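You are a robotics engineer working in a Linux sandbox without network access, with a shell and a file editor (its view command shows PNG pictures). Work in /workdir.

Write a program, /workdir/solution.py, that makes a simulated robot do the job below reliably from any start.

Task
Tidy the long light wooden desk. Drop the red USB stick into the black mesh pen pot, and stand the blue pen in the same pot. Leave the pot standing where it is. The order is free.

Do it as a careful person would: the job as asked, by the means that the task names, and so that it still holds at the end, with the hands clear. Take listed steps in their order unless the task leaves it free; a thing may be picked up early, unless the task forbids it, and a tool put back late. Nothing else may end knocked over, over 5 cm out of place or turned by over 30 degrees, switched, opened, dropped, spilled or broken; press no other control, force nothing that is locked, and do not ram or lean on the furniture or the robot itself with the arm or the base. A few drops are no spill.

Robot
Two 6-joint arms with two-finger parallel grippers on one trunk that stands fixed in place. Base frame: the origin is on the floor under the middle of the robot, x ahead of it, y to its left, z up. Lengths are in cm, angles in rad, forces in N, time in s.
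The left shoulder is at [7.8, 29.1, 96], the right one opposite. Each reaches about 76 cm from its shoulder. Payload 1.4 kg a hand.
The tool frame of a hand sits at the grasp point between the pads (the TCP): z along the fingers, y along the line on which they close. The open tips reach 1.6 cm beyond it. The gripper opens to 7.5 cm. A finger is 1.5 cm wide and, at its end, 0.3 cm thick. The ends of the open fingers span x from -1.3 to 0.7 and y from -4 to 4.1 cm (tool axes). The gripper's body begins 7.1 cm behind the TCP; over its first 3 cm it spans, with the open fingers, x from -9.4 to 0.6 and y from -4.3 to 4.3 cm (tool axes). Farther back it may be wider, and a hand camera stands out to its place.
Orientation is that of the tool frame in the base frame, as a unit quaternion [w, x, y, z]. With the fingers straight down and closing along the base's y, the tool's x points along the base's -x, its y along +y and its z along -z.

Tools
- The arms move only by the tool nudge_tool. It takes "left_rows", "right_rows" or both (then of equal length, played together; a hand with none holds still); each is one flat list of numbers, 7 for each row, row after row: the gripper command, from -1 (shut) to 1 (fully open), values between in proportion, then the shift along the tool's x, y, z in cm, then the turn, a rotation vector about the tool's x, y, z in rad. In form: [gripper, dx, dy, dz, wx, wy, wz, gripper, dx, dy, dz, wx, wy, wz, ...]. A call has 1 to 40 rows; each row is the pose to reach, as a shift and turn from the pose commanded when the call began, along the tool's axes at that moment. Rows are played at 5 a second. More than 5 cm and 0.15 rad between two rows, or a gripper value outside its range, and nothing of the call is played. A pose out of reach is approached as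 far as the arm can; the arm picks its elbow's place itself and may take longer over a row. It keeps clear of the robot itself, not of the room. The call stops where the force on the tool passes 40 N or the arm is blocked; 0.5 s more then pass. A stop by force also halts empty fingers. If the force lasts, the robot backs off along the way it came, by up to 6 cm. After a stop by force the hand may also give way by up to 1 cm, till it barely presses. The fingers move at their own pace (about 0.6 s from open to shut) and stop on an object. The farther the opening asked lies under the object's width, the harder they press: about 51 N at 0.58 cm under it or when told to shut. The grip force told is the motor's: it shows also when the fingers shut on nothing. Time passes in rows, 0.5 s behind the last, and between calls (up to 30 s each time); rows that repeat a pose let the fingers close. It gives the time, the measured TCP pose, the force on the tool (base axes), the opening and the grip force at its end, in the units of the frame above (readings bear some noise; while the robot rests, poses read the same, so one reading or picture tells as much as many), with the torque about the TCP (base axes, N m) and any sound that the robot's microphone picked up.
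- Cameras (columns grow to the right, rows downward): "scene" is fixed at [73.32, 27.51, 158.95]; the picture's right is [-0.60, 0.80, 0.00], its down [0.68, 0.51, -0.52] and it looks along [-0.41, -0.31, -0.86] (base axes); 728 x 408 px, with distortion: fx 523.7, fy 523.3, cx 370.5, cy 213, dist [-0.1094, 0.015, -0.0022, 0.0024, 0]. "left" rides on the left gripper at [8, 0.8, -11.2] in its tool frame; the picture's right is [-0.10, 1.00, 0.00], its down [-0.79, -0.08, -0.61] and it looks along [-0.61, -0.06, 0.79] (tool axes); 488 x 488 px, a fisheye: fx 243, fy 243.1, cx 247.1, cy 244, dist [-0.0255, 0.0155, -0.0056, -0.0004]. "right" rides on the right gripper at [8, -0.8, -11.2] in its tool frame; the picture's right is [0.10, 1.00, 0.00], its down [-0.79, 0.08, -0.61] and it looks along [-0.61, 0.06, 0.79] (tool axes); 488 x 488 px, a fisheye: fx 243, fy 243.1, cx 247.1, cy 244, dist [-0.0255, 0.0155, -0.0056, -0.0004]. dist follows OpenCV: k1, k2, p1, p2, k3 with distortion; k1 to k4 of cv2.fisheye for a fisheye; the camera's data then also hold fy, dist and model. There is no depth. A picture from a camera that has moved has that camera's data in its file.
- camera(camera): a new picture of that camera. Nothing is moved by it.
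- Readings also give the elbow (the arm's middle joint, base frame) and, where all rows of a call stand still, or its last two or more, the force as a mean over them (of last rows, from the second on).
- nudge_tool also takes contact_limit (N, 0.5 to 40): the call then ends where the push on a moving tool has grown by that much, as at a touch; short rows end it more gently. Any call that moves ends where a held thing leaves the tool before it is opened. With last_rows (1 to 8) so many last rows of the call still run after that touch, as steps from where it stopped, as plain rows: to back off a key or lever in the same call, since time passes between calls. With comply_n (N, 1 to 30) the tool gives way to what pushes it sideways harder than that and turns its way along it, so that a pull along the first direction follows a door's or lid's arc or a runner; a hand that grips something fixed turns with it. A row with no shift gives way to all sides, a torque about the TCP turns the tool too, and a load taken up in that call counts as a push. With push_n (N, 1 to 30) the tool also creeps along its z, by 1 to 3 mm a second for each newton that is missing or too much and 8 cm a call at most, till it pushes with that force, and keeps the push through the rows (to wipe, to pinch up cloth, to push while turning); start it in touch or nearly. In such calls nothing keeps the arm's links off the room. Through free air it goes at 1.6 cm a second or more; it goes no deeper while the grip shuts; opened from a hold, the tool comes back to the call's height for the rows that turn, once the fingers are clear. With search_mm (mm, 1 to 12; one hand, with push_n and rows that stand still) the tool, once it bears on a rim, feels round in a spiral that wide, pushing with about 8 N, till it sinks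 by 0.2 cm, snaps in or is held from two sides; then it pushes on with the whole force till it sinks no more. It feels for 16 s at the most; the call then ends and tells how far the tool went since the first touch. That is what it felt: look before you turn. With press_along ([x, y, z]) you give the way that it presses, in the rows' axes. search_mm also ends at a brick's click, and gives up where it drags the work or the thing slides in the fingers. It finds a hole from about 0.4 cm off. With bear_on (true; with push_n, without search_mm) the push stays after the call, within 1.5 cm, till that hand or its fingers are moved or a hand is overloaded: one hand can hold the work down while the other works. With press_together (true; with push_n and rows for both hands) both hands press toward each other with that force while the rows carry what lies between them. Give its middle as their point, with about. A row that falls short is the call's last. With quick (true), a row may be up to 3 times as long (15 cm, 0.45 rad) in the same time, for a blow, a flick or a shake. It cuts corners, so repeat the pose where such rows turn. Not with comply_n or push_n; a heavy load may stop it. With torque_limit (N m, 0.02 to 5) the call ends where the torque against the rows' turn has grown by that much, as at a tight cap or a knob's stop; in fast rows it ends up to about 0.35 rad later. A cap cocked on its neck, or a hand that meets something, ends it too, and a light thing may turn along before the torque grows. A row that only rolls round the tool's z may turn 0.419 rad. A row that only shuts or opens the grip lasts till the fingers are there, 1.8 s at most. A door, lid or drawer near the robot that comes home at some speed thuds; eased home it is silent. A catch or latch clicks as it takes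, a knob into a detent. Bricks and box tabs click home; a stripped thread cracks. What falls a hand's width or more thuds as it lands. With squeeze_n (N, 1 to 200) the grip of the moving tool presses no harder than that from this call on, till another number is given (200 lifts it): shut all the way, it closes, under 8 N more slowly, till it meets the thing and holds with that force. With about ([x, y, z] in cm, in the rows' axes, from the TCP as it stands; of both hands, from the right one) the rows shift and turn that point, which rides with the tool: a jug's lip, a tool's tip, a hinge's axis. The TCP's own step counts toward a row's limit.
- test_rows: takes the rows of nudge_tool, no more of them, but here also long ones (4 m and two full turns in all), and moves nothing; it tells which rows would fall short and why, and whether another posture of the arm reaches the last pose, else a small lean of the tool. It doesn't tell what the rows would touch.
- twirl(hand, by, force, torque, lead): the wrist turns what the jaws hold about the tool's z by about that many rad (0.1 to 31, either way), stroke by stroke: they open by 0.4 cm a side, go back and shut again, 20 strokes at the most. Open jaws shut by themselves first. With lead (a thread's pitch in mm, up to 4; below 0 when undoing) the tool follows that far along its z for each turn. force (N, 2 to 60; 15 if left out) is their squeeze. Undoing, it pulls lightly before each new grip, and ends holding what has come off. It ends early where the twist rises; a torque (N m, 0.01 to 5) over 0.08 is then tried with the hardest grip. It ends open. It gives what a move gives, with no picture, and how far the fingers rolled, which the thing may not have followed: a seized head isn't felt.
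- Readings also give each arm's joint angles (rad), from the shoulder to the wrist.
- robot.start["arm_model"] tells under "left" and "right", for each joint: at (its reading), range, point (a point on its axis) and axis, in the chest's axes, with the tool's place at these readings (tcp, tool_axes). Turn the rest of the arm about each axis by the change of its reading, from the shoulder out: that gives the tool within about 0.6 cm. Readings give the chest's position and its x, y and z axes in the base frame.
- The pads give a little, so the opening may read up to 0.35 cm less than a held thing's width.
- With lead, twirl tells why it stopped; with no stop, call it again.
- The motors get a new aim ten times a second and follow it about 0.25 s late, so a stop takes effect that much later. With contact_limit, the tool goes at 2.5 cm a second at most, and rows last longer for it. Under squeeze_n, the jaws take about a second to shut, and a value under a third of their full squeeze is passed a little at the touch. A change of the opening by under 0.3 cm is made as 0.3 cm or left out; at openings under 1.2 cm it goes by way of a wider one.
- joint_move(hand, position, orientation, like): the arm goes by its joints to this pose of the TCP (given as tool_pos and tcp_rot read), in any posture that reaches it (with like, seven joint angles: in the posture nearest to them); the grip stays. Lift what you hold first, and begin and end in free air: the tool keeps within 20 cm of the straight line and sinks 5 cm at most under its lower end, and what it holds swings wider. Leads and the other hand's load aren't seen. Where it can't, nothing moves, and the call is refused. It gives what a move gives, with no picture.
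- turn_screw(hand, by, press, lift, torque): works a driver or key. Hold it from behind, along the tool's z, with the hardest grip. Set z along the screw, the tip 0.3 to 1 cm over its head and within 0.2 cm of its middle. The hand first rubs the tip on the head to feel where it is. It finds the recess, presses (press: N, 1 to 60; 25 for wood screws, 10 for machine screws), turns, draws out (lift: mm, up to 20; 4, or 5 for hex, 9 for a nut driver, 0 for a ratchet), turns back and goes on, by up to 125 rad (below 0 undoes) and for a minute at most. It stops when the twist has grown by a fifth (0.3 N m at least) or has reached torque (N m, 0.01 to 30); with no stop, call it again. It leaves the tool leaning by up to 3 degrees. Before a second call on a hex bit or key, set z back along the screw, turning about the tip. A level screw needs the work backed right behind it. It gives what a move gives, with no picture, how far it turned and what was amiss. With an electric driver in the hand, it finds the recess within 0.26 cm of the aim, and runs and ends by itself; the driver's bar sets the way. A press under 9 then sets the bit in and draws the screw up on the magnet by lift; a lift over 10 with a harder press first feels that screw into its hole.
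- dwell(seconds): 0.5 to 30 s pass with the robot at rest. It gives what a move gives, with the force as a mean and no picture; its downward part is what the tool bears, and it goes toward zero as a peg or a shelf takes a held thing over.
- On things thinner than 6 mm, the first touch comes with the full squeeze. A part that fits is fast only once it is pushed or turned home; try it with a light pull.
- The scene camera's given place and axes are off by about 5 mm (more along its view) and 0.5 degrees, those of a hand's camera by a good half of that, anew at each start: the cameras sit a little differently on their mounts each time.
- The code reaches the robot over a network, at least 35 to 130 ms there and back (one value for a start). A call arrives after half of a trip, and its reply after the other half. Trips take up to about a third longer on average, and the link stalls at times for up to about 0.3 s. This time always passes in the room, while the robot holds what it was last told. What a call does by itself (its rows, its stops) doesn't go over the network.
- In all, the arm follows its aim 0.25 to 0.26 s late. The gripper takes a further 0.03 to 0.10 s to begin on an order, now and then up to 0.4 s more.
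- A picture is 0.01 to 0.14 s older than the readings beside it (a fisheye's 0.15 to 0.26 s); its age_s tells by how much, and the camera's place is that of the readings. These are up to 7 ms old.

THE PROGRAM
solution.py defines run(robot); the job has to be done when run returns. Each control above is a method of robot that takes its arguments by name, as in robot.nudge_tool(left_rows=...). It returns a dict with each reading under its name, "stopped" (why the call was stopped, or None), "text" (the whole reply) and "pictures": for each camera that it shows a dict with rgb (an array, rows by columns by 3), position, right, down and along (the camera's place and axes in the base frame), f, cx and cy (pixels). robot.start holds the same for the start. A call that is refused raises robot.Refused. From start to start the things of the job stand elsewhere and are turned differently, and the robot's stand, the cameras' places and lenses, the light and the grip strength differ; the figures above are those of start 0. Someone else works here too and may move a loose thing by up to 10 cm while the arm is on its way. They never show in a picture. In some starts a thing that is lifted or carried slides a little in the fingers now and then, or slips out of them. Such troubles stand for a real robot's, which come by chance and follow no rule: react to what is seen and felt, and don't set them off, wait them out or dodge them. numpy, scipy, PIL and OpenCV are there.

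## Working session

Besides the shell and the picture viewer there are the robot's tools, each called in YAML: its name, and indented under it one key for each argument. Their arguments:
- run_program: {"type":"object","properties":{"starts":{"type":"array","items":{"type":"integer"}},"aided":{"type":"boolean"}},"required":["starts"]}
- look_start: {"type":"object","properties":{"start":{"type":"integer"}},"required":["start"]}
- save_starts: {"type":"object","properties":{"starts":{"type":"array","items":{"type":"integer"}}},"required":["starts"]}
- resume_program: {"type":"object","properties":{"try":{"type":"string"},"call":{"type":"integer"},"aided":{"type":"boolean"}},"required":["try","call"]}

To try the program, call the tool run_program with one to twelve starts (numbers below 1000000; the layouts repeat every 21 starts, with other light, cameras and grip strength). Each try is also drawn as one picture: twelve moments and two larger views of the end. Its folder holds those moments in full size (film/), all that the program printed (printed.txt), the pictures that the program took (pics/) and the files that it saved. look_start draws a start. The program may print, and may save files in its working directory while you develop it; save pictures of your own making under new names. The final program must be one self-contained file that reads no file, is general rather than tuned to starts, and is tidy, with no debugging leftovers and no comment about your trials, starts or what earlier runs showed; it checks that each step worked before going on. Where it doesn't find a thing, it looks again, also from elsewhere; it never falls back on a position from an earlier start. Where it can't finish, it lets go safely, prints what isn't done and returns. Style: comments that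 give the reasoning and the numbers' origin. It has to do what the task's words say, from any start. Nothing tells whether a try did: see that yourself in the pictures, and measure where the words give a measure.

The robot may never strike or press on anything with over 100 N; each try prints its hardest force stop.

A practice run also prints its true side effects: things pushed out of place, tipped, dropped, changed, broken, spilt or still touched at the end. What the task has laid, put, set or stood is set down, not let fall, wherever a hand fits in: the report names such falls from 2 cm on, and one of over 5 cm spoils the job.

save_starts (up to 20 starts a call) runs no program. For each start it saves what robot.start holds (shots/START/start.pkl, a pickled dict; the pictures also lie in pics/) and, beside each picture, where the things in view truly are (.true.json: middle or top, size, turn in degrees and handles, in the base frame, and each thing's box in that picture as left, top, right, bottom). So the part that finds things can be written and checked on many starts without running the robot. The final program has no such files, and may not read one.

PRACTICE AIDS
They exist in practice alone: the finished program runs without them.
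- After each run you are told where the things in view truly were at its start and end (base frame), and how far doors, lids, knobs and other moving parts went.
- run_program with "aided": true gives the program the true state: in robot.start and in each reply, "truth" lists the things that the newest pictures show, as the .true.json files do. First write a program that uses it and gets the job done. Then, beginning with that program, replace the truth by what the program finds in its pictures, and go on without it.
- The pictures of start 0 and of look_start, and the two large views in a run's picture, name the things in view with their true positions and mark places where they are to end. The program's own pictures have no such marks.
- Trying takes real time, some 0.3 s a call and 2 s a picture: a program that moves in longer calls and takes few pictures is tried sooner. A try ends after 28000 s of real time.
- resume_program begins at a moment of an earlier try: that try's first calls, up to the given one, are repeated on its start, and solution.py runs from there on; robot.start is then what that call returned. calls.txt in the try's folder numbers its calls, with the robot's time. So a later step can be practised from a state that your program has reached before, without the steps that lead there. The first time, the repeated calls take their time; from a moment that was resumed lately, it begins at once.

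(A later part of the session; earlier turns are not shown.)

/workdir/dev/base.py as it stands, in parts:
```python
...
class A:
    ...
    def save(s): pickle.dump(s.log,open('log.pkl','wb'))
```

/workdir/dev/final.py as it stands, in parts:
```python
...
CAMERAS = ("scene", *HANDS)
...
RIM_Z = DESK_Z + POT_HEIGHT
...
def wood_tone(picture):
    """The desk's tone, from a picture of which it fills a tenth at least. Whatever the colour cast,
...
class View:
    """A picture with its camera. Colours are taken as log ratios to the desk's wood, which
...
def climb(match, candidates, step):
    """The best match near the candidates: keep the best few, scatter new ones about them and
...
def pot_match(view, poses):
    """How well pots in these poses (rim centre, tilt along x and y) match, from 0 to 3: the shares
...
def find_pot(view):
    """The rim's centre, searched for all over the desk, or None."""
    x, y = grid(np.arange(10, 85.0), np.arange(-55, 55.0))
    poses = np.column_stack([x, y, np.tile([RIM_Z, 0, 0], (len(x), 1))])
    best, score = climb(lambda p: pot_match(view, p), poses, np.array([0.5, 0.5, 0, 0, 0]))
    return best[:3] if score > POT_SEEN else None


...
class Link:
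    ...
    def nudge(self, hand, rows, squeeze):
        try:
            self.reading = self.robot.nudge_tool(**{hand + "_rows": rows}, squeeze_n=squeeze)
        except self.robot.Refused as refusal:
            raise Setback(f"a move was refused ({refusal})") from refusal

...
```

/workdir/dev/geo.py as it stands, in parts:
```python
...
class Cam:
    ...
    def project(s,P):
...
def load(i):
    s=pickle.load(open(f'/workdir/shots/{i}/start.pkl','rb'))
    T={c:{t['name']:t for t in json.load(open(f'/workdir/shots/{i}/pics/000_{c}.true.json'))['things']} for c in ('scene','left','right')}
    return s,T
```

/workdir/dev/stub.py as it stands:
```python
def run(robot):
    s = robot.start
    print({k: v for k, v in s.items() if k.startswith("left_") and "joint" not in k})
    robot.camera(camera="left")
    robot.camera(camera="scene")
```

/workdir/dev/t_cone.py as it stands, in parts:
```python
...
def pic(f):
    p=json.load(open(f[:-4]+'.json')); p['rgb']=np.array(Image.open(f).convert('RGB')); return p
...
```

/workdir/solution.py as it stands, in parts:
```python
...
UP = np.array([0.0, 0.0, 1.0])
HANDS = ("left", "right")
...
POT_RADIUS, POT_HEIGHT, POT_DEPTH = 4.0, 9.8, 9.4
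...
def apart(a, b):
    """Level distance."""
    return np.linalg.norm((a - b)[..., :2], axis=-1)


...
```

run_program:
  starts: [700,701,702,703,704,705,706,707,708,709,710,711]

```text
start 700: the program ran to its end; ended at 109 s after 75 calls; force stops 0; side effects: none; picture: runs/036_start700/film.png
truly, at the start (base frame, cm): usb stick middle [51.8, -15.4, 70.4], turned -7.0 degrees; pen pot middle [41.5, -0.2, 74.9], turned -51.0 degrees; pen middle [39.2, 12.7, 70.5], turned 78.0 degrees
truly, at the end (base frame, cm): usb stick middle [42.7, -0.3, 71.3], turned 104.0 degrees; pen pot middle [41.5, -0.2, 74.9], turned -51.0 degrees; pen middle [41.8, -1.0, 76.2], turned -45.0 degrees; pink plastic box middle [29.4, 60.5, 75.5], turned 53.0 degrees
The USB stick is in the pot.
The pen is in the pot.

start 701: the program ran to its end; ended at 112 s after 80 calls; force stops 0; side effects: none; picture: runs/036_start701/film.png
truly, at the start (base frame, cm): usb stick middle [53.7, -16.6, 70.4], turned -24.0 degrees; pen pot middle [52.3, -4.4, 74.9], turned 50.0 degrees; pen middle [34.1, 20.5, 70.5], turned 81.0 degrees
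truly, at the end (base frame, cm): usb stick middle [52.5, -4.2, 70.8], turned 65.0 degrees; pen pot middle [52.4, -4.4, 74.9], turned 50.0 degrees; pen middle [52.8, -4.6, 76.2], turned 140.0 degrees; thick old television middle [67.7, 32.7, 99.0], turned -40.0 degrees; pink plastic box middle [22.3, 60.5, 75.5], turned 53.0 degrees; aa battery middle [61.2, -18.3, 70.7], turned 45.0 degrees
The USB stick is in the pot.
The pen is in the pot.

start 702: the program ran to its end; ended at 139 s after 91 calls; force stops 0; side effects: none; picture: runs/036_start702/film.png
truly, at the start (base frame, cm): usb stick middle [57.2, -24.5, 70.4], turned -94.0 degrees; pen pot middle [50.1, -9.0, 74.9], turned -147.0 degrees; pen middle [43.1, 10.7, 70.5], turned 6.0 degrees
truly, at the end (base frame, cm): usb stick middle [50.3, -9.7, 71.3], turned 31.0 degrees; pen pot middle [50.2, -9.0, 74.9], turned -147.0 degrees; pen middle [50.5, -9.4, 76.3], turned -56.0 degrees; pink plastic box middle [25.8, 56.9, 75.5], turned 53.0 degrees; thick old television middle [71.2, 29.2, 99.0], turned -40.0 degrees
The USB stick is in the pot.
The pen: it was moved while the hand came down.
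The pen is in the pot.

start 703: the program ran to its end; ended at 184 s after 121 calls; force stops 0; side effects: none; picture: runs/036_start703/film.png
truly, at the start (base frame, cm): usb stick middle [56.1, -11.4, 70.4], turned -39.0 degrees; pen pot middle [57.0, 4.2, 74.9], turned 99.0 degrees; pen middle [36.6, 4.9, 70.5], turned -41.0 degrees
truly, at the end (base frame, cm): usb stick middle [57.1, 5.4, 71.3], turned 5.0 degrees; pen pot middle [57.0, 4.2, 74.9], turned 99.0 degrees; pen middle [57.6, 3.7, 76.2], turned 170.0 degrees
The USB stick is in the pot.
The pen: it was moved while the hand came down.
The pen: it was laid down for a better grip.
The pen is in the pot.

start 704: the program ran to its end; ended at 134 s after 92 calls; force stops 0; side effects: none; picture: runs/036_start704/film.png
truly, at the start (base frame, cm): usb stick middle [59.6, -12.2, 70.4], turned -50.0 degrees; pen pot middle [45.0, -0.6, 74.9], turned -25.0 degrees; pen middle [31.5, 3.2, 70.5], turned 76.0 degrees
truly, at the end (base frame, cm): usb stick middle [45.0, -1.5, 70.8], turned -32.0 degrees; pen pot middle [45.0, -0.5, 74.9], turned -25.0 degrees; pen middle [45.5, -0.6, 76.2], turned 154.0 degrees; pink plastic box middle [29.4, 53.4, 75.5], turned 53.0 degrees; aa battery middle [59.6, -23.4, 70.7], turned 45.0 degrees
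The USB stick is in the pot.
The pen: it slipped out of the fingers.
The pen is in the pot.

start 705: the program ran to its end; ended at 112 s after 79 calls; force stops 0; side effects: none; picture: runs/036_start705/film.png
truly, at the start (base frame, cm): usb stick middle [56.3, -10.9, 70.4], turned -5.0 degrees; pen pot middle [53.0, -0.9, 74.9], turned -6.0 degrees; pen middle [62.0, 12.6, 70.5], turned 116.0 degrees
truly, at the end (base frame, cm): usb stick middle [53.2, -1.1, 70.8], turned 82.0 degrees; pen pot middle [53.0, -0.9, 74.9], turned -6.0 degrees; pen middle [55.0, -2.6, 78.1], turned -30.0 degrees
The USB stick is in the pot.
The pen is in the pot.

start 706: the program ran to its end; ended at 110 s after 76 calls; force stops 0; side effects: none; picture: runs/036_start706/film.png
truly, at the start (base frame, cm): usb stick middle [41.7, -3.3, 70.4], turned -80.0 degrees; pen pot middle [37.7, 5.4, 74.9], turned 33.0 degrees; pen middle [25.1, 5.7, 70.5], turned 46.0 degrees
truly, at the end (base frame, cm): usb stick middle [38.1, 6.3, 71.3], turned -14.0 degrees; pen pot middle [37.8, 5.4, 74.9], turned 34.0 degrees; pen middle [39.6, 4.3, 77.2], turned -30.0 degrees; pink plastic box middle [25.8, 56.9, 75.5], turned 53.0 degrees; aa battery middle [54.5, -11.7, 70.7], turned 45.0 degrees; thick old television middle [71.2, 29.2, 99.0], turned -40.0 degrees
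The USB stick is in the pot.
The pen is in the pot.

start 707: the program ran to its end; ended at 114 s after 78 calls; force stops 0; side effects: none; picture: runs/036_start707/film.png
truly, at the start (base frame, cm): usb stick middle [49.7, -1.6, 70.4], turned -107.0 degrees; pen pot middle [31.7, -3.3, 74.9], turned 34.0 degrees; pen middle [28.0, 15.8, 70.5], turned 36.0 degrees; aa battery middle [52.7, -9.8, 70.7], turned 45.0 degrees; pink plastic box middle [29.4, 53.4, 75.5], turned 53.0 degrees; thick old television middle [74.7, 25.7, 99.0], turned -40.0 degrees
truly, at the end (base frame, cm): usb stick middle [33.1, -3.4, 70.8], turned -90.0 degrees; pen pot middle [31.8, -3.3, 74.9], turned 34.0 degrees; pen middle [32.2, -3.9, 76.2], turned -56.0 degrees; pink plastic box middle [29.4, 53.4, 75.5], turned 53.0 degrees; aa battery middle [52.7, -9.8, 70.7], turned 45.0 degrees
The USB stick is in the pot.
The pen is in the pot.

start 708: the program ran to its end; ended at 103 s after 73 calls; force stops 0; side effects: none; picture: runs/036_start708/film.png
truly, at the start (base frame, cm): usb stick middle [55.2, -12.3, 70.4], turned 17.0 degrees; pen pot middle [41.4, -6.0, 74.9], turned 9.0 degrees; pen middle [26.1, 16.8, 70.5], turned -41.0 degrees; aa battery middle [54.1, -21.8, 70.7], turned 45.0 degrees
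truly, at the end (base frame, cm): usb stick middle [41.9, -6.7, 70.8], turned 24.0 degrees; pen pot middle [41.4, -6.0, 74.9], turned 9.0 degrees; pen middle [42.6, -8.2, 78.0], turned -61.0 degrees; aa battery middle [54.1, -21.8, 70.7], turned 45.0 degrees; pink plastic box middle [25.8, 56.9, 75.5], turned 53.0 degrees; thick old television middle [71.2, 29.2, 99.0], turned -40.0 degrees
The USB stick is in the pot.
The pen is in the pot.

start 709: the program ran to its end; ended at 148 s after 84 calls; force stops 0; side effects: none; picture: runs/036_start709/film.png
truly, at the start (base frame, cm): usb stick middle [51.8, -2.5, 70.4], turned 14.0 degrees; pen pot middle [35.0, 5.7, 74.9], turned -130.0 degrees; pen middle [26.9, 20.9, 70.5], turned -64.0 degrees
truly, at the end (base frame, cm): usb stick middle [35.9, 6.2, 70.8], turned 117.0 degrees; pen pot middle [35.1, 5.7, 74.9], turned -130.0 degrees; pen middle [35.5, 5.4, 76.2], turned 142.0 degrees; aa battery middle [55.4, -5.4, 70.7], turned 45.0 degrees; pink plastic box middle [25.8, 64.0, 75.5], turned 53.0 degrees
The USB stick: it was moved while the hand came down.
The USB stick is in the pot.
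The pen is in the pot.

start 710: the program ran to its end; ended at 136 s after 95 calls; force stops 0; side effects: none; picture: runs/036_start710/film.png
truly, at the start (base frame, cm): usb stick middle [45.0, -21.0, 70.4], turned 132.0 degrees; pen pot middle [40.3, -2.4, 74.9], turned 104.0 degrees; pen middle [32.8, 10.5, 70.5], turned -165.0 degrees; aa battery middle [62.0, -19.2, 70.7], turned 45.0 degrees
truly, at the end (base frame, cm): usb stick middle [40.8, -2.7, 70.8], turned -179.0 degrees; pen pot middle [40.3, -2.4, 74.9], turned 104.0 degrees; pen middle [40.8, -2.7, 76.2], turned 133.0 degrees; pink plastic box middle [25.8, 56.9, 75.5], turned 53.0 degrees; aa battery middle [62.0, -19.2, 70.7], turned 45.0 degrees; thick old television middle [71.2, 29.2, 99.0], turned -40.0 degrees
The USB stick: it does not show under the hand.
The USB stick is in the pot.
The pen is in the pot.

start 711: the program ran to its end; ended at 122 s after 88 calls; force stops 0; side effects: none; picture: runs/036_start711/film.png
truly, at the start (base frame, cm): usb stick middle [44.3, -23.8, 70.4], turned -118.0 degrees; pen pot middle [32.3, -13.5, 74.9], turned -123.0 degrees; pen middle [24.7, -0.8, 70.5], turned 15.0 degrees; aa battery middle [35.3, -45.0, 70.7], turned 0.0 degrees
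truly, at the end (base frame, cm): usb stick middle [32.5, -14.3, 70.8], turned -157.0 degrees; pen pot middle [32.3, -13.5, 74.9], turned -123.0 degrees; pen middle [33.2, -15.3, 77.2], turned -57.0 degrees; aa battery middle [35.3, -45.0, 70.7], turned 0.0 degrees; pink plastic box middle [63.5, 22.0, 75.5], turned 8.0 degrees; white paper tissue middle [52.4, -60.4, 81.7], its own corners [[54.3, -66.0, 75.2], [51.3, -54.8, 75.4], [51.1, -52.5, 88.1], [53.2, -68.2, 88.1]], 11% lying open
The USB stick: it was moved while the hand came down.
The USB stick is in the pot.
The pen is in the pot.
```

run_program:
  starts: [712,713,714,715,716,717,718,719,720,724,745,766]

```text
start 712: the program ran to its end; ended at 245 s after 146 calls; force stops 0; side effects: none; picture: runs/037_start712/film.png
truly, at the start (base frame, cm): usb stick middle [59.1, -16.8, 70.4], turned 108.0 degrees; pen pot middle [45.3, -10.1, 74.9], turned 131.0 degrees; pen middle [46.8, 8.1, 70.5], turned -133.0 degrees
truly, at the end (base frame, cm): usb stick middle [46.1, -10.5, 70.8], turned -11.0 degrees; pen pot middle [45.5, -10.2, 74.9], turned 131.0 degrees; pen middle [45.8, -10.5, 76.2], turned 131.0 degrees; pink plastic box middle [29.4, 53.4, 75.5], turned 53.0 degrees
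The USB stick: the fingers did not close on it.
The USB stick: the hand did not get down to the desk.
The USB stick is in the pot.
The pen: it slipped out of the fingers.
The pen is in the pot.

start 713: the program ran to its end; ended at 122 s after 89 calls; force stops 0; side effects: none; picture: runs/037_start713/film.png
truly, at the start (base frame, cm): usb stick middle [58.5, -22.1, 70.4], turned -67.0 degrees; pen pot middle [46.7, 3.5, 74.9], turned -12.0 degrees; pen middle [33.3, 19.7, 70.5], turned 2.0 degrees
truly, at the end (base frame, cm): usb stick middle [46.5, 3.5, 70.8], turned -127.0 degrees; pen pot middle [46.7, 3.5, 74.9], turned -12.0 degrees; pen middle [48.6, 2.4, 77.9], turned -27.0 degrees; pink plastic box middle [29.4, 60.5, 75.5], turned 53.0 degrees
The USB stick: it was moved while the hand came down.
The USB stick is in the pot.
The pen is in the pot.

start 714: the program ran to its end; ended at 133 s after 104 calls; force stops 0; side effects: none; picture: runs/037_start714/film.png
truly, at the start (base frame, cm): usb stick middle [45.0, -11.7, 70.4], turned 57.0 degrees; pen pot middle [54.7, 7.9, 74.9], turned 107.0 degrees; pen middle [36.2, 13.9, 70.5], turned -40.0 degrees
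truly, at the end (base frame, cm): usb stick middle [56.0, 6.1, 73.3], turned 129.0 degrees; pen pot middle [54.7, 7.9, 74.9], turned 107.0 degrees; pen middle [54.7, 7.1, 76.2], turned -67.0 degrees; pink plastic box middle [29.4, 60.5, 75.5], turned 53.0 degrees
The USB stick: it was moved while the hand came down.
The USB stick is in the pot.
The pen: it slipped out of the fingers.
The pen is in the pot.

start 715: the program ran to its end; ended at 136 s after 87 calls; force stops 0; side effects: none; picture: runs/037_start715/film.png
truly, at the start (base frame, cm): usb stick middle [56.8, -26.3, 70.4], turned 45.0 degrees; pen pot middle [37.5, -10.0, 74.9], turned 11.0 degrees; pen middle [52.7, 3.9, 70.5], turned 126.0 degrees
truly, at the end (base frame, cm): usb stick middle [37.7, -9.3, 70.8], turned -142.0 degrees; pen pot middle [37.7, -9.9, 74.9], turned 11.0 degrees; pen middle [39.7, -8.0, 78.1], turned 49.0 degrees; pink plastic box middle [25.8, 56.9, 75.5], turned 53.0 degrees; thick old television middle [71.2, 29.2, 99.0], turned -40.0 degrees
The USB stick: it was moved while the hand came down.
The USB stick is in the pot.
The pen is in the pot.

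start 716: the program ran to its end; ended at 134 s after 96 calls; force stops 0; side effects: none; picture: runs/037_start716/film.png
truly, at the start (base frame, cm): usb stick middle [55.9, -15.9, 70.4], turned 25.0 degrees; pen pot middle [42.1, -2.3, 74.9], turned 173.0 degrees; pen middle [33.3, 15.6, 70.5], turned -80.0 degrees; thick old television middle [67.7, 32.7, 99.0], turned -40.0 degrees
truly, at the end (base frame, cm): usb stick middle [42.2, -3.0, 71.3], turned 80.0 degrees; pen pot middle [42.1, -2.3, 74.9], turned 173.0 degrees; pen middle [43.7, -3.5, 77.9], turned -45.0 degrees; thick old television middle [67.7, 32.7, 99.0], turned -40.0 degrees; pink plastic box middle [22.3, 60.5, 75.5], turned 53.0 degrees
The USB stick is in the pot.
The pen: it slipped out of the fingers.
The pen is in the pot.

start 717: the program ran to its end; ended at 126 s after 88 calls; force stops 0; side effects: none; picture: runs/037_start717/film.png
truly, at the start (base frame, cm): usb stick middle [51.1, -13.4, 70.4], turned -25.0 degrees; pen pot middle [39.0, -6.9, 74.9], turned -57.0 degrees; pen middle [23.5, 7.3, 70.5], turned -8.0 degrees; aa battery middle [51.9, -24.0, 70.7], turned 45.0 degrees
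truly, at the end (base frame, cm): usb stick middle [40.2, -7.1, 70.8], turned 75.0 degrees; pen pot middle [39.0, -6.9, 74.9], turned -57.0 degrees; pen middle [40.0, -8.7, 77.0], turned -59.0 degrees; aa battery middle [51.9, -24.0, 70.7], turned 45.0 degrees; pink plastic box middle [25.8, 56.9, 75.5], turned 53.0 degrees; thick old television middle [71.2, 29.2, 99.0], turned -40.0 degrees
The USB stick: it does not show under the hand.
The USB stick is in the pot.
The pen is in the pot.

start 718: the program ran to its end; ended at 167 s after 110 calls; force stops 0; side effects: none; picture: runs/037_start718/film.png
truly, at the start (base frame, cm): usb stick middle [57.6, -26.2, 70.4], turned -69.0 degrees; pen pot middle [61.2, -3.0, 74.9], turned -98.0 degrees; pen middle [40.9, 2.6, 70.5], turned 15.0 degrees
truly, at the end (base frame, cm): usb stick middle [61.8, -2.5, 70.8], turned -168.0 degrees; pen pot middle [61.4, -3.0, 74.9], turned -98.0 degrees; pen middle [61.5, -3.3, 76.3], turned 109.0 degrees; pink plastic box middle [29.4, 53.4, 75.5], turned 53.0 degrees
The USB stick: it was moved while the hand came down.
The USB stick is in the pot.
The pen: it slipped out of the fingers.
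The pen is in the pot.

start 719: the program ran to its end; ended at 130 s after 98 calls; force stops 0; side effects: none; picture: runs/037_start719/film.png
truly, at the start (base frame, cm): usb stick middle [47.5, -4.4, 70.4], turned 54.0 degrees; pen pot middle [37.5, -11.4, 74.9], turned 154.0 degrees; pen middle [20.5, 9.9, 70.5], turned 118.0 degrees
truly, at the end (base frame, cm): usb stick middle [38.1, -11.1, 70.8], turned -4.0 degrees; pen pot middle [37.6, -11.4, 74.9], turned 154.0 degrees; pen middle [37.8, -11.7, 76.3], turned 124.0 degrees; thick old television middle [67.7, 32.7, 99.0], turned -40.0 degrees; aa battery middle [59.0, -16.1, 70.7], turned 45.0 degrees; pink plastic box middle [22.3, 60.5, 75.5], turned 53.0 degrees
The USB stick is in the pot.
The pen: it slipped out of the fingers.
The pen is in the pot.

start 720: the program ran to its end; ended at 125 s after 86 calls; force stops 0; side effects: none; picture: runs/037_start720/film.png
truly, at the start (base frame, cm): usb stick middle [56.8, -29.3, 70.4], turned -179.0 degrees; pen pot middle [46.1, -16.0, 74.9], turned 7.0 degrees; pen middle [34.2, -2.7, 70.5], turned -11.0 degrees
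truly, at the end (base frame, cm): usb stick middle [46.1, -16.7, 70.8], turned -146.0 degrees; pen pot middle [46.1, -16.0, 74.9], turned 7.0 degrees; pen middle [46.5, -16.7, 76.3], turned 170.0 degrees; pink plastic box middle [25.8, 56.9, 75.5], turned 53.0 degrees; thick old television middle [71.2, 29.2, 99.0], turned -40.0 degrees
The USB stick is in the pot.
The pen: the pot is not where it was seen before.
The pen: the pot is not where it was seen before.
The pen is in the pot.

start 724: the program ran to its end; ended at 172 s after 112 calls; force stops 0; side effects: none; picture: runs/037_start724/film.png
truly, at the start (base frame, cm): usb stick middle [56.1, -11.4, 70.4], turned -39.0 degrees; pen pot middle [57.0, 4.2, 74.9], turned 99.0 degrees; pen middle [36.6, 4.9, 70.5], turned -41.0 degrees
truly, at the end (base frame, cm): usb stick middle [57.3, 4.8, 70.8], turned 28.0 degrees; pen pot middle [57.0, 4.2, 74.9], turned 99.0 degrees; pen middle [57.5, 3.8, 76.2], turned 134.0 degrees
The USB stick is in the pot.
The pen: it was laid down for a better grip.
The pen is in the pot.

start 745: the program ran to its end; ended at 188 s after 126 calls; force stops 0; side effects: none; picture: runs/037_start745/film.png
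truly, at the start (base frame, cm): usb stick middle [56.1, -11.4, 70.4], turned -39.0 degrees; pen pot middle [57.0, 4.2, 74.9], turned 99.0 degrees; pen middle [36.6, 4.9, 70.5], turned -41.0 degrees
truly, at the end (base frame, cm): usb stick middle [57.6, 3.9, 70.8], turned 43.0 degrees; pen pot middle [56.8, 4.2, 74.9], turned 99.0 degrees; pen middle [57.1, 3.8, 76.3], turned 140.0 degrees
The USB stick is in the pot.
The pen: it slipped out of the fingers.
The pen: it was laid down for a better grip.
The pen is in the pot.

start 766: the program ran to its end; ended at 128 s after 91 calls; force stops 0; side effects: none; picture: runs/037_start766/film.png
truly, at the start (base frame, cm): usb stick middle [56.1, -11.4, 70.4], turned -39.0 degrees; pen pot middle [57.0, 4.2, 74.9], turned 99.0 degrees; pen middle [36.6, 4.9, 70.5], turned -41.0 degrees
truly, at the end (base frame, cm): usb stick middle [57.4, 3.7, 70.8], turned -163.0 degrees; pen pot middle [56.9, 4.2, 74.9], turned 99.0 degrees; pen middle [56.1, 4.1, 76.3], turned 153.0 degrees
The USB stick is in the pot.
The pen is in the pot.
```

```bash
cd /workdir/dev; md5sum ../solution.py final.py; cd ../runs/037_start720; ls pics/*.png | tr '\n' ' ' | sed 's#pics/##g'; python3 - <<'E'
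from PIL import Image, ImageDraw
import glob,os,json
names=[f for f in sorted(glob.glob('pics/*.png')) if int(os.path.basename(f)[:3])>=48 and 'scene' not in f][:12]
W=400
im=Image.new('RGB',(W*4,W*((len(names)+3)//4)))
for i,n in enumerate(names):
    p=Image.open(n).convert('RGB').resize((W,W)); ImageDraw.Draw(p).text((3,3),n+str(json.load(open(n[:-4]+'.json'))['position']),fill=(255,255,0))
    im.paste(p,(i%4*W,i//4*W))
im.save('/tmp/m720.png')
E
```

```text
30acadb781a3562b0a1b5adb704c7373  ../solution.py
30acadb781a3562b0a1b5adb704c7373  final.py
000_left.png 000_right.png 000_scene.png 003_scene.png 004_left.png 005_right.png 006_scene.png 008_right.png 011_right.png 014_right.png 032_right.png 037_right.png 044_right.png 048_left.png 051_scene.png 053_right.png 056_right.png 059_right.png 062_right.png 073_right.png 077_right.png 078_right.png 080_right.png 083_right.png 086_right.png 098_right.png 102_left.png 
```

View /tmp/m720.png

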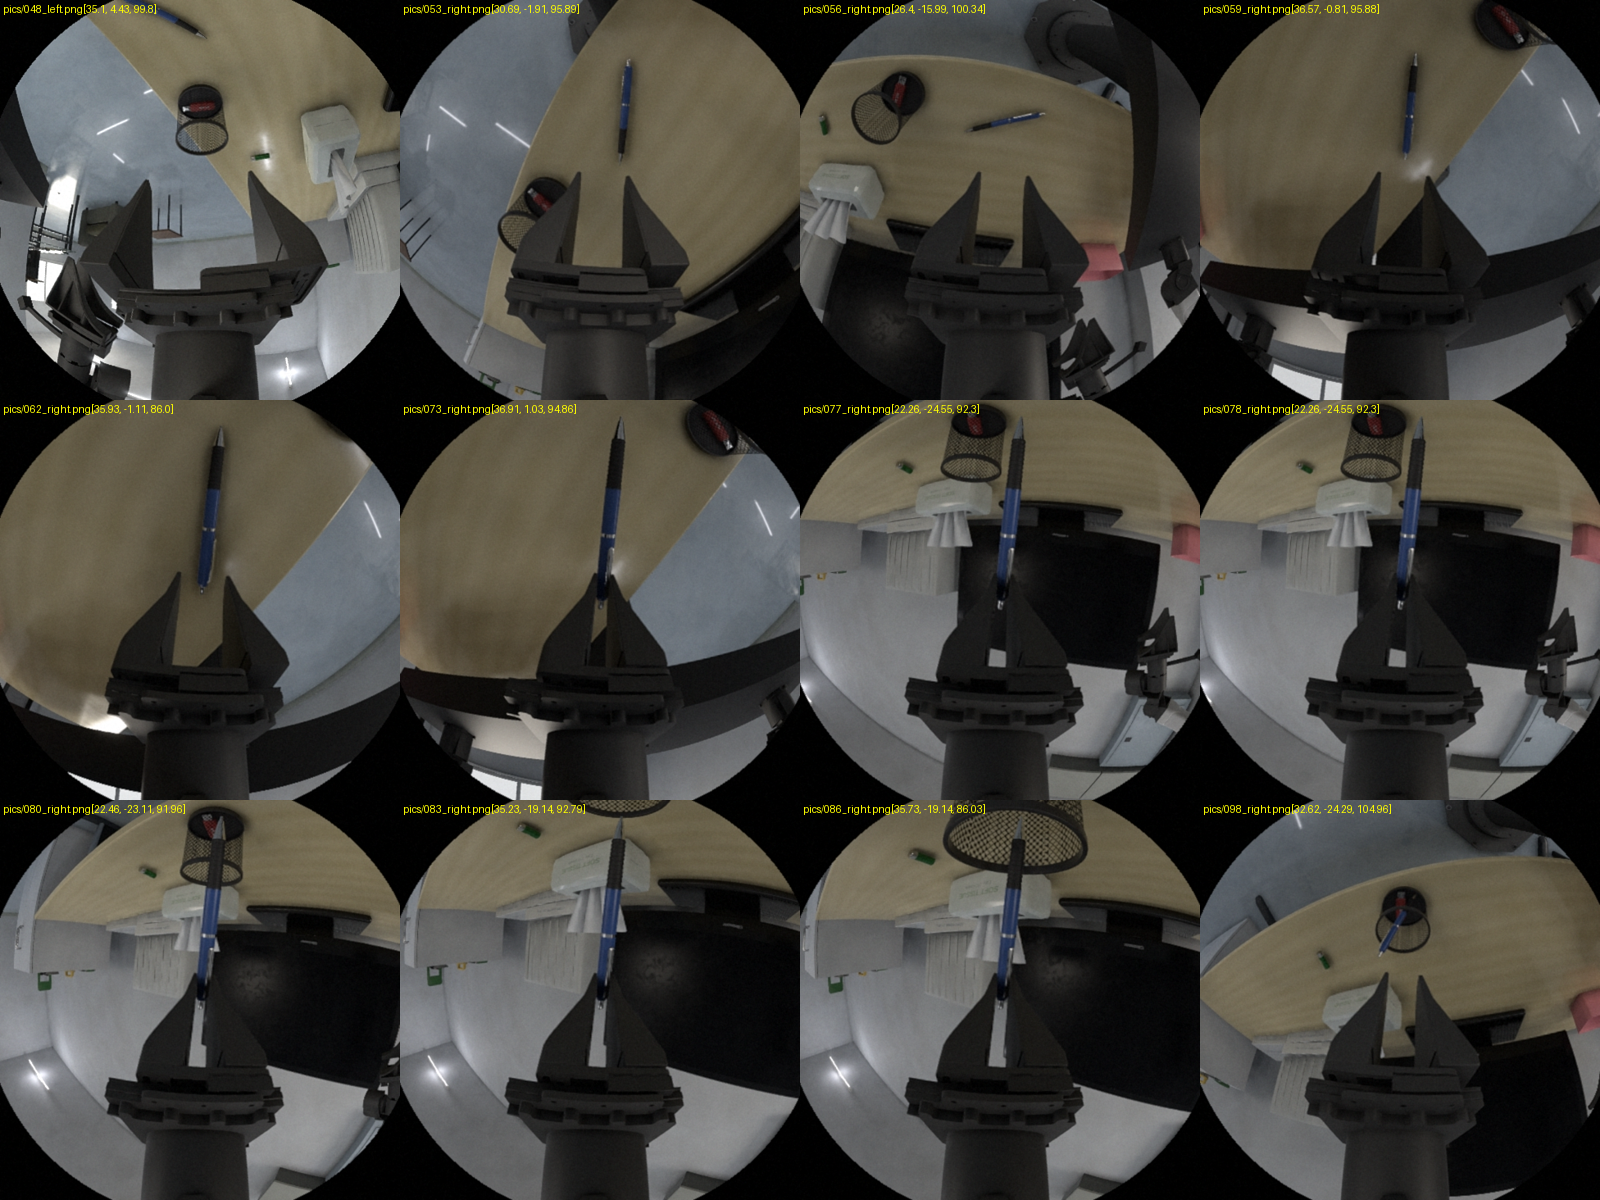

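View /workdir/runs/037_start712/film.png

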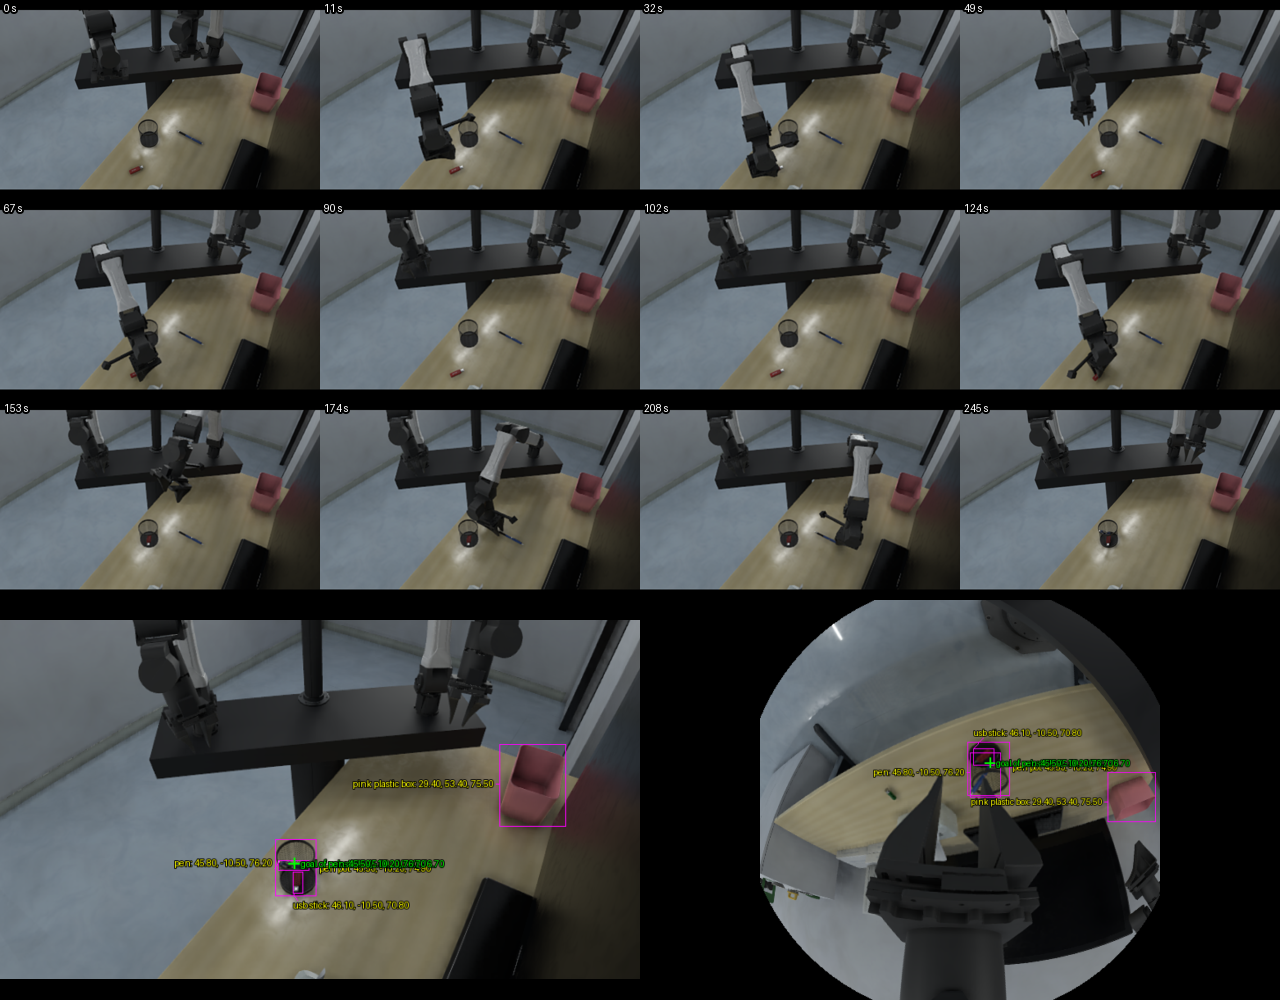

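```bash
cd /workdir/dev; md5sum ../solution.py final.py; python3 - <<'E'
from t_cone import *
d='/workdir/runs/037_start720/pics/'
wood={c:wood_tone(pic(d+f'000_{c}.png')) for c in CAMERAS}
T=np.array([46.1,-16.0,RIM_Z])
def fit(view,guess,spread=5.0):
    scale=np.array([spread,spread,min(spread,1.5),.06,.06]); start=np.array([*guess,0,0])
    m=lambda p:pot_match(view,p)-0.01*np.sum(((p-start)/scale)**2,axis=1)
    return climb(m,start+scale*np.random.default_rng(0).normal(size=(12000,5)),np.array([.5,.5,.5,.04,.04]))
g=find_pot(View(pic(d+'003_scene.png'),wood['scene'])); print('scene',(g-T).round(1))
for n in ['032_right','044_right','048_left','053_right','056_right','059_right','077_right','080_right']:
    v=View(pic(d+n+'.png'),wood[n[4:]]); b,s=fit(v,g); print(n,(b[:3]-T).round(1),b[3:].round(2),round(s,2))
E
cd ../runs/037_start712; ls pics/*.png | tr '\n' ' ' | sed 's#pics/##g'; echo; sed -n 1,85p calls.txt | tr '\n' ';' | sed 's/nudge_tool/n/g'; python3 - <<'E'
from PIL import Image, ImageDraw
import glob,os,json
names=[f for f in sorted(glob.glob('pics/*.png')) if int(os.path.basename(f)[:3])>=7 and 'scene' not in f][:12]
W=400
im=Image.new('RGB',(W*4,W*((len(names)+3)//4)))
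for i,n in enumerate(names):
    p=Image.open(n).convert('RGB').resize((W,W)); ImageDraw.Draw(p).text((3,3),n+str(json.load(open(n[:-4]+'.json'))['position']),fill=(255,255,0))
    im.paste(p,(i%4*W,i//4*W))
im.save('/tmp/m712.png')
E
```

```text
30acadb781a3562b0a1b5adb704c7373  ../solution.py
30acadb781a3562b0a1b5adb704c7373  final.py
scene [-1.3 -0.3  0. ]
032_right [0.  0.5 0.6] [-0.07 -0.  ] 2.62
044_right [0.2 0.3 0.4] [-0.04 -0.02] 2.54
048_left [-0.3 -0.5  0.7] [-0.04  0.06] 2.55
053_right [-0.1  0.7 -0.6] [-0.01  0.02] 1.48
056_right [-0.1  1.3  0.3] [-0.05 -0.04] 2.59
059_right [-0.7  3.2 -0.7] [-0.06  0.21] 1.41
077_right [0.3 0.4 0.8] [-0.06 -0.02] 2.77
080_right [0.1 0.5 0.8] [-0.07 -0.01] 2.52
000_left.png 000_right.png 000_scene.png 003_scene.png 004_left.png 005_right.png 006_scene.png 009_right.png 013_right.png 019_right.png 036_right.png 039_right.png 043_right.png 056_right.png 059_right.png 064_right.png 069_right.png 073_right.png 090_right.png 094_right.png 101_right.png 105_left.png 107_scene.png 109_left.png 115_left.png 132_left.png 135_left.png 138_left.png 150_left.png 152_left.png 155_left.png 158_left.png 170_left.png 173_right.png 
1 2.2 s n;2 4.4 s n;3 4.5 s camera;4 4.6 s camera;5 4.7 s camera;6 5.3 s camera;7 11.1 s n;8 11.1 s camera;9 20.8 s n;10 22.0 s n;11 22.0 s camera;12 23.6 s n;13 25.4 s n;14 26.2 s n;15 27.1 s n;16 27.2 s camera;17 28.1 s n;18 28.9 s n;19 30.3 s n;20 31.1 s n;21 31.9 s n;22 32.7 s n;23 33.4 s n;24 37.0 s n;25 38.4 s n;26 40.0 s n;27 42.1 s n;28 48.9 s n;29 49.0 s camera;30 56.0 s n;31 56.1 s camera;32 57.7 s n;33 59.3 s n;34 60.3 s n;35 60.4 s camera;36 61.5 s n;37 62.3 s n;38 63.1 s n;39 63.8 s n;40 65.6 s n;41 66.4 s n;42 67.2 s n;43 69.1 s n;44 75.5 s n;45 75.6 s camera;46 83.4 s n;47 83.5 s camera;48 90.1 s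 n;49 95.5 s n;50 95.6 s camera;51 102.2 s n;52 107.8 s n;53 107.9 s camera;54 109.7 s n;55 111.3 s n;56 112.3 s n;57 112.3 s camera;58 113.3 s n;59 114.2 s n;60 115.6 s n;61 116.4 s n;62 117.2 s n;63 117.9 s n;64 118.7 s n;65 119.5 s n;66 120.3 s n;67 124.2 s n;68 125.6 s n;69 128.0 s n;70 135.4 s n;71 135.5 s camera;72 137.1 s n;73 137.9 s n;74 138.9 s n;75 139.0 s camera;76 140.3 s n;77 141.7 s n;78 143.2 s n;79 145.2 s n;80 147.1 s n;81 147.1 s camera;82 150.0 s n;83 153.0 s n;84 153.1 s camera;85 156.6 s n;
```

View /tmp/m712.png

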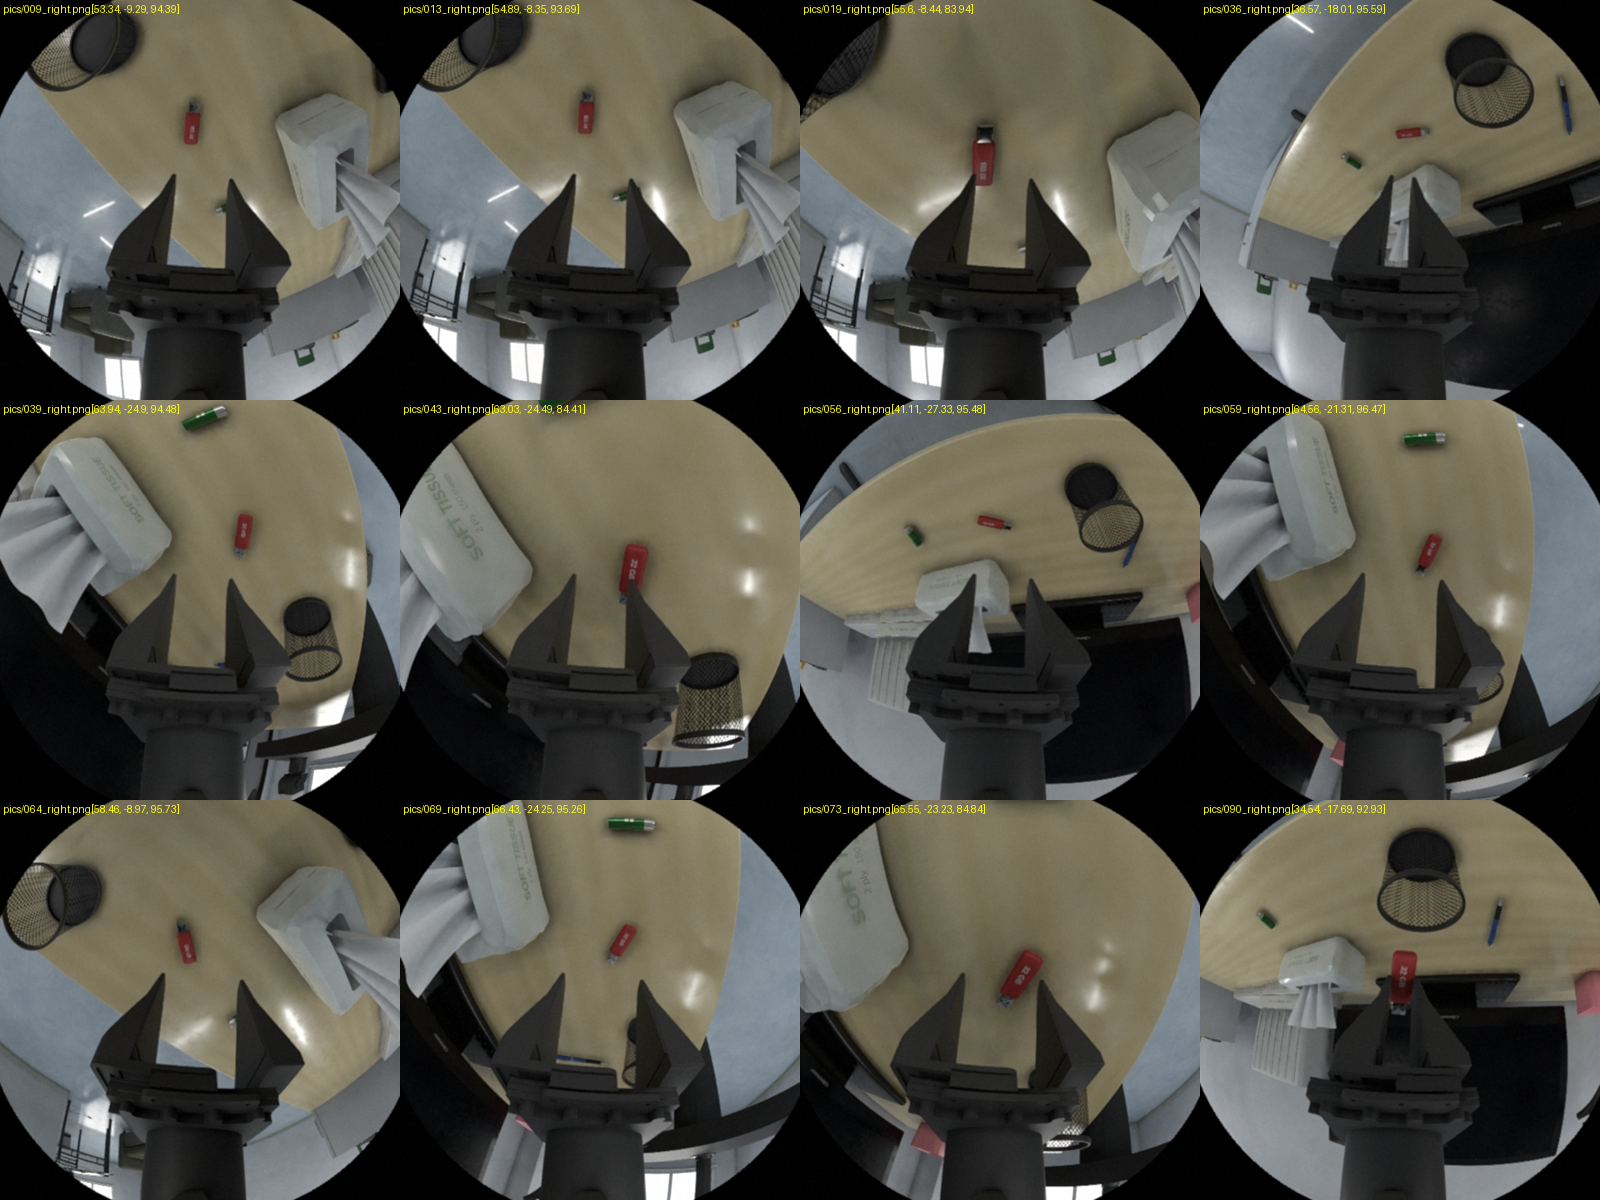

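```bash
cd /workdir/dev; cat > t_partial.py <<'E'
"""score against error of pot fits in all hand pictures of the last runs, from slightly wrong guesses"""
from t_cone import *
from geo import load
from multiprocessing import Pool
import pickle
def fit(view,guess,spread=5.0):
    scale=np.array([spread,spread,min(spread,1.5),.06,.06]); start=np.array([*guess,0,0])
    m=lambda p:pot_match(view,p)-0.01*np.sum(((p-start)/scale)**2,axis=1)
    return climb(m,start+scale*np.random.default_rng(0).normal(size=(12000,5)),np.array([.5,.5,.5,.04,.04]))
def one(d):
    i=int(d.split('start')[-1]); T=np.array([*load(i%21)[1]['scene']['pen pot']['centre'][:2],RIM_Z]); rng=np.random.default_rng(i)
    wood={c:wood_tone(pic(d+f'/pics/000_{c}.png')) for c in HANDS}; out=[]
    for f in sorted(glob.glob(d+'/pics/*t.png')):
        n=os.path.basename(f)
        if int(n[:3])<7: continue
        v=View(pic(f),wood[n[4:-4]])
        if not 88<v.position[2]<108 or apart(v.position,T)>32: continue
        b,s=fit(v,T+rng.normal(size=3)*[1,1,0])
        px=v.project(T-POT_HEIGHT/2*UP)
        out.append((d[-12:],n,round(s,2),round(float(apart(b[:3],T)),1),px.round().tolist(),round(float(v.position[2]))))
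    return out
if __name__=='__main__':
    R=sum(Pool(2).map(one,sorted(glob.glob('/workdir/runs/03[67]_*'))),[]); pickle.dump(R,open('partial.pkl','wb'))
    s=np.array([r[2] for r in R]); e=np.array([r[3] for r in R])
    for lo,hi in zip([0,1.3,1.5,1.6,1.7,1.8,1.9,2.0,2.2],[1.3,1.5,1.6,1.7,1.8,1.9,2.0,2.2,3.1]):
        m=(s>=lo)&(s<hi); print(lo,hi,m.sum(),'errors >2.5:',(e[m]>2.5).sum(),'max',e[m].max() if m.any() else '')
    for r in R:
        if 1.5<r[2]<2.1: print(r)
E
python3 - <<'E'
from t_partial import *
d='/workdir/runs/037_start720/pics/'
wood={c:wood_tone(pic(d+f'000_{c}.png')) for c in CAMERAS}
T=np.array([46.1,-16.0,RIM_Z]); g=find_pot(View(pic(d+'003_scene.png'),wood['scene']))
for n in ['008_right','011_right','053_right']:
    b,s=fit(View(pic(d+n+'.png'),wood['right']),g); print(n,(b[:3]-T).round(1),b[3:].round(2),round(s,2))
    if s>1.5: g[:2]=b[:2]
E
time python3 t_partial.py; cp stub.py ../solution.py
```

```text
008_right [ 0.  -0.3 -0.1] [-0.03 -0.04] 2.15
011_right [-0.  -0.5 -0.1] [-0.05 -0.07] 1.54
053_right [-2.9  4.4  3.5] [-0.08  0.11] 1.59
0 1.3 47 errors >2.5: 40 max 21.9
1.3 1.5 16 errors >2.5: 4 max 8.2
1.5 1.6 4 errors >2.5: 0 max 1.9
1.6 1.7 4 errors >2.5: 2 max 5.3
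1.7 1.8 4 errors >2.5: 1 max 2.6
1.8 1.9 2 errors >2.5: 0 max 1.7
1.9 2.0 5 errors >2.5: 2 max 3.3
2.0 2.2 19 errors >2.5: 0 max 2.3
2.2 3.1 208 errors >2.5: 5 max 2.8
('036_start700', '047_left.png', np.float64(1.98), 1.1, [159.0, 34.0], 96)
('036_start700', '063_left.png', np.float64(1.96), 1.3, [154.0, 33.0], 96)
('036_start702', '014_right.png', np.float64(1.88), 1.7, [142.0, 22.0], 96)
('036_start703', '011_right.png', np.float64(1.96), 3.3, [397.0, 55.0], 92)
('036_start705', '050_left.png', np.float64(1.73), 0.7, [332.0, 15.0], 97)
('036_start705', '068_left.png', np.float64(1.56), 1.7, [334.0, 7.0], 95)
('036_start707', '079_left.png', np.float64(1.79), 2.6, [263.0, -12.0], 89)
('036_start709', '058_left.png', np.float64(1.83), 1.1, [260.0, 250.0], 93)
('036_start710', '009_right.png', np.float64(2.06), 0.5, [374.0, 33.0], 96)
('036_start710', '098_left.png', np.float64(1.51), 1.6, [230.0, -22.0], 89)
('037_start712', '009_right.png', np.float64(2.05), 2.1, [89.0, 53.0], 94)
('037_start712', '013_right.png', np.float64(1.65), 3.3, [-1.0, -1.0], 94)
('037_start712', '109_left.png', np.float64(1.67), 0.1, [354.0, 275.0], 96)
('037_start714', '059_left.png', np.float64(1.74), 0.9, [293.0, 273.0], 94)
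('037_start714', '080_left.png', np.float64(1.97), 1.5, [283.0, 270.0], 103)
('037_start714', '082_left.png', np.float64(2.04), 1.3, [298.0, 259.0], 94)
('037_start715', '008_right.png', np.float64(2.08), 1.2, [468.0, 184.0], 94)
('037_start716', '069_left.png', np.float64(2.04), 1.1, [188.0, 258.0], 104)
('037_start717', '082_left.png', np.float64(2.09), 0.7, [163.0, 296.0], 96)
('037_start718', '115_left.png', np.float64(1.78), 0.7, [225.0, 8.0], 88)
('037_start719', '101_left.png', np.float64(1.61), 1.1, [231.0, -7.0], 88)
('037_start720', '011_right.png', np.float64(1.54), 0.5, [438.0, 84.0], 92)
('037_start720', '053_right.png', np.float64(1.62), 5.3, [161.0, 267.0], 96)
('037_start724', '052_left.png', np.float64(1.51), 1.9, [349.0, 320.0], 96)
('037_start745', '092_left.png', np.float64(2.08), 2.1, [343.0, 340.0], 95)
('037_start766', '008_right.png', np.float64(1.95), 2.7, [400.0, 65.0], 92)
real	1m28.184s
user	2m31.234s
sys	0m18.304s
```

resume_program:
  try: "037_start712"
  call: 23

```text
start 712: the program ran to its end; ended at 34 s after 2 calls; force stops 0; side effects: usb stick is still touched; picture: runs/038_start712/film.png
truly, at the start (base frame, cm): usb stick middle [59.1, -16.8, 70.4], turned 108.0 degrees; pen pot middle [45.3, -10.1, 74.9], turned 131.0 degrees; pen middle [46.8, 8.1, 70.5], turned -133.0 degrees
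truly, at the end (base frame, cm): usb stick middle [59.1, -16.8, 70.4], turned 108.0 degrees; pen pot middle [45.3, -10.1, 74.9], turned 131.0 degrees; pen middle [46.8, 8.1, 70.5], turned -133.0 degrees; aa battery middle [70.9, -28.1, 70.7], turned 45.0 degrees; white tissue pack middle [79.9, -12.7, 74.4], turned 55.0 degrees; white paper tissue middle [79.8, -12.8, 81.7], its own corners [[85.1, -15.4, 75.2], [75.0, -9.6, 75.4], [73.3, -8.1, 88.1], [85.8, -17.7, 88.1]], 11% lying open; pink plastic box middle [29.4, 53.4, 75.5], turned 53.0 degrees
{'left_tool_pos': [29.36, 26.69, 99.07], 'left_tcp_rot': [0.178, 0.186, 0.963, -0.075], 'left_contact_force': [1.7, -1.1, 2.1], 'left_torque': [-0.01, 0.05, 0.05], 'left_width': 7.49, 'left_grasp_force': 0.0, 'left_elbow': [0.4, 30.3, 121.31]}
```

resume_program:
  try: "037_start712"
  call: 42

```text
start 712: the program ran to its end; ended at 67 s after 2 calls; force stops 0; side effects: usb stick is still touched; picture: runs/039_start712/film.png
truly, at the start (base frame, cm): usb stick middle [59.1, -16.8, 70.4], turned 108.0 degrees; pen pot middle [45.3, -10.1, 74.9], turned 131.0 degrees; pen middle [46.8, 8.1, 70.5], turned -133.0 degrees
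truly, at the end (base frame, cm): usb stick middle [60.8, -16.5, 70.4], turned 108.0 degrees; pen pot middle [45.3, -10.1, 74.9], turned 131.0 degrees; pen middle [46.8, 8.1, 70.5], turned -133.0 degrees; aa battery middle [70.9, -28.1, 70.7], turned 45.0 degrees; white tissue pack middle [79.9, -12.7, 74.4], turned 55.0 degrees; white paper tissue middle [79.8, -12.8, 81.7], its own corners [[85.1, -15.4, 75.2], [75.0, -9.6, 75.4], [73.3, -8.1, 88.1], [85.8, -17.7, 88.1]], 11% lying open; pink plastic box middle [29.4, 53.4, 75.5], turned 53.0 degrees
{'left_tool_pos': [29.36, 26.69, 99.07], 'left_tcp_rot': [0.178, 0.186, 0.963, -0.075], 'left_contact_force': [1.7, -1.0, 2.1], 'left_torque': [-0.01, 0.05, 0.05], 'left_width': 7.49, 'left_grasp_force': 0.0, 'left_elbow': [0.4, 30.3, 121.31]}
```

```bash
cd /workdir/dev; sed -i 's/left/right/g' stub.py; sed -i 's/ and "joint" not in k//' stub.py; cp stub.py ../solution.py
```

```text
(no output)
```

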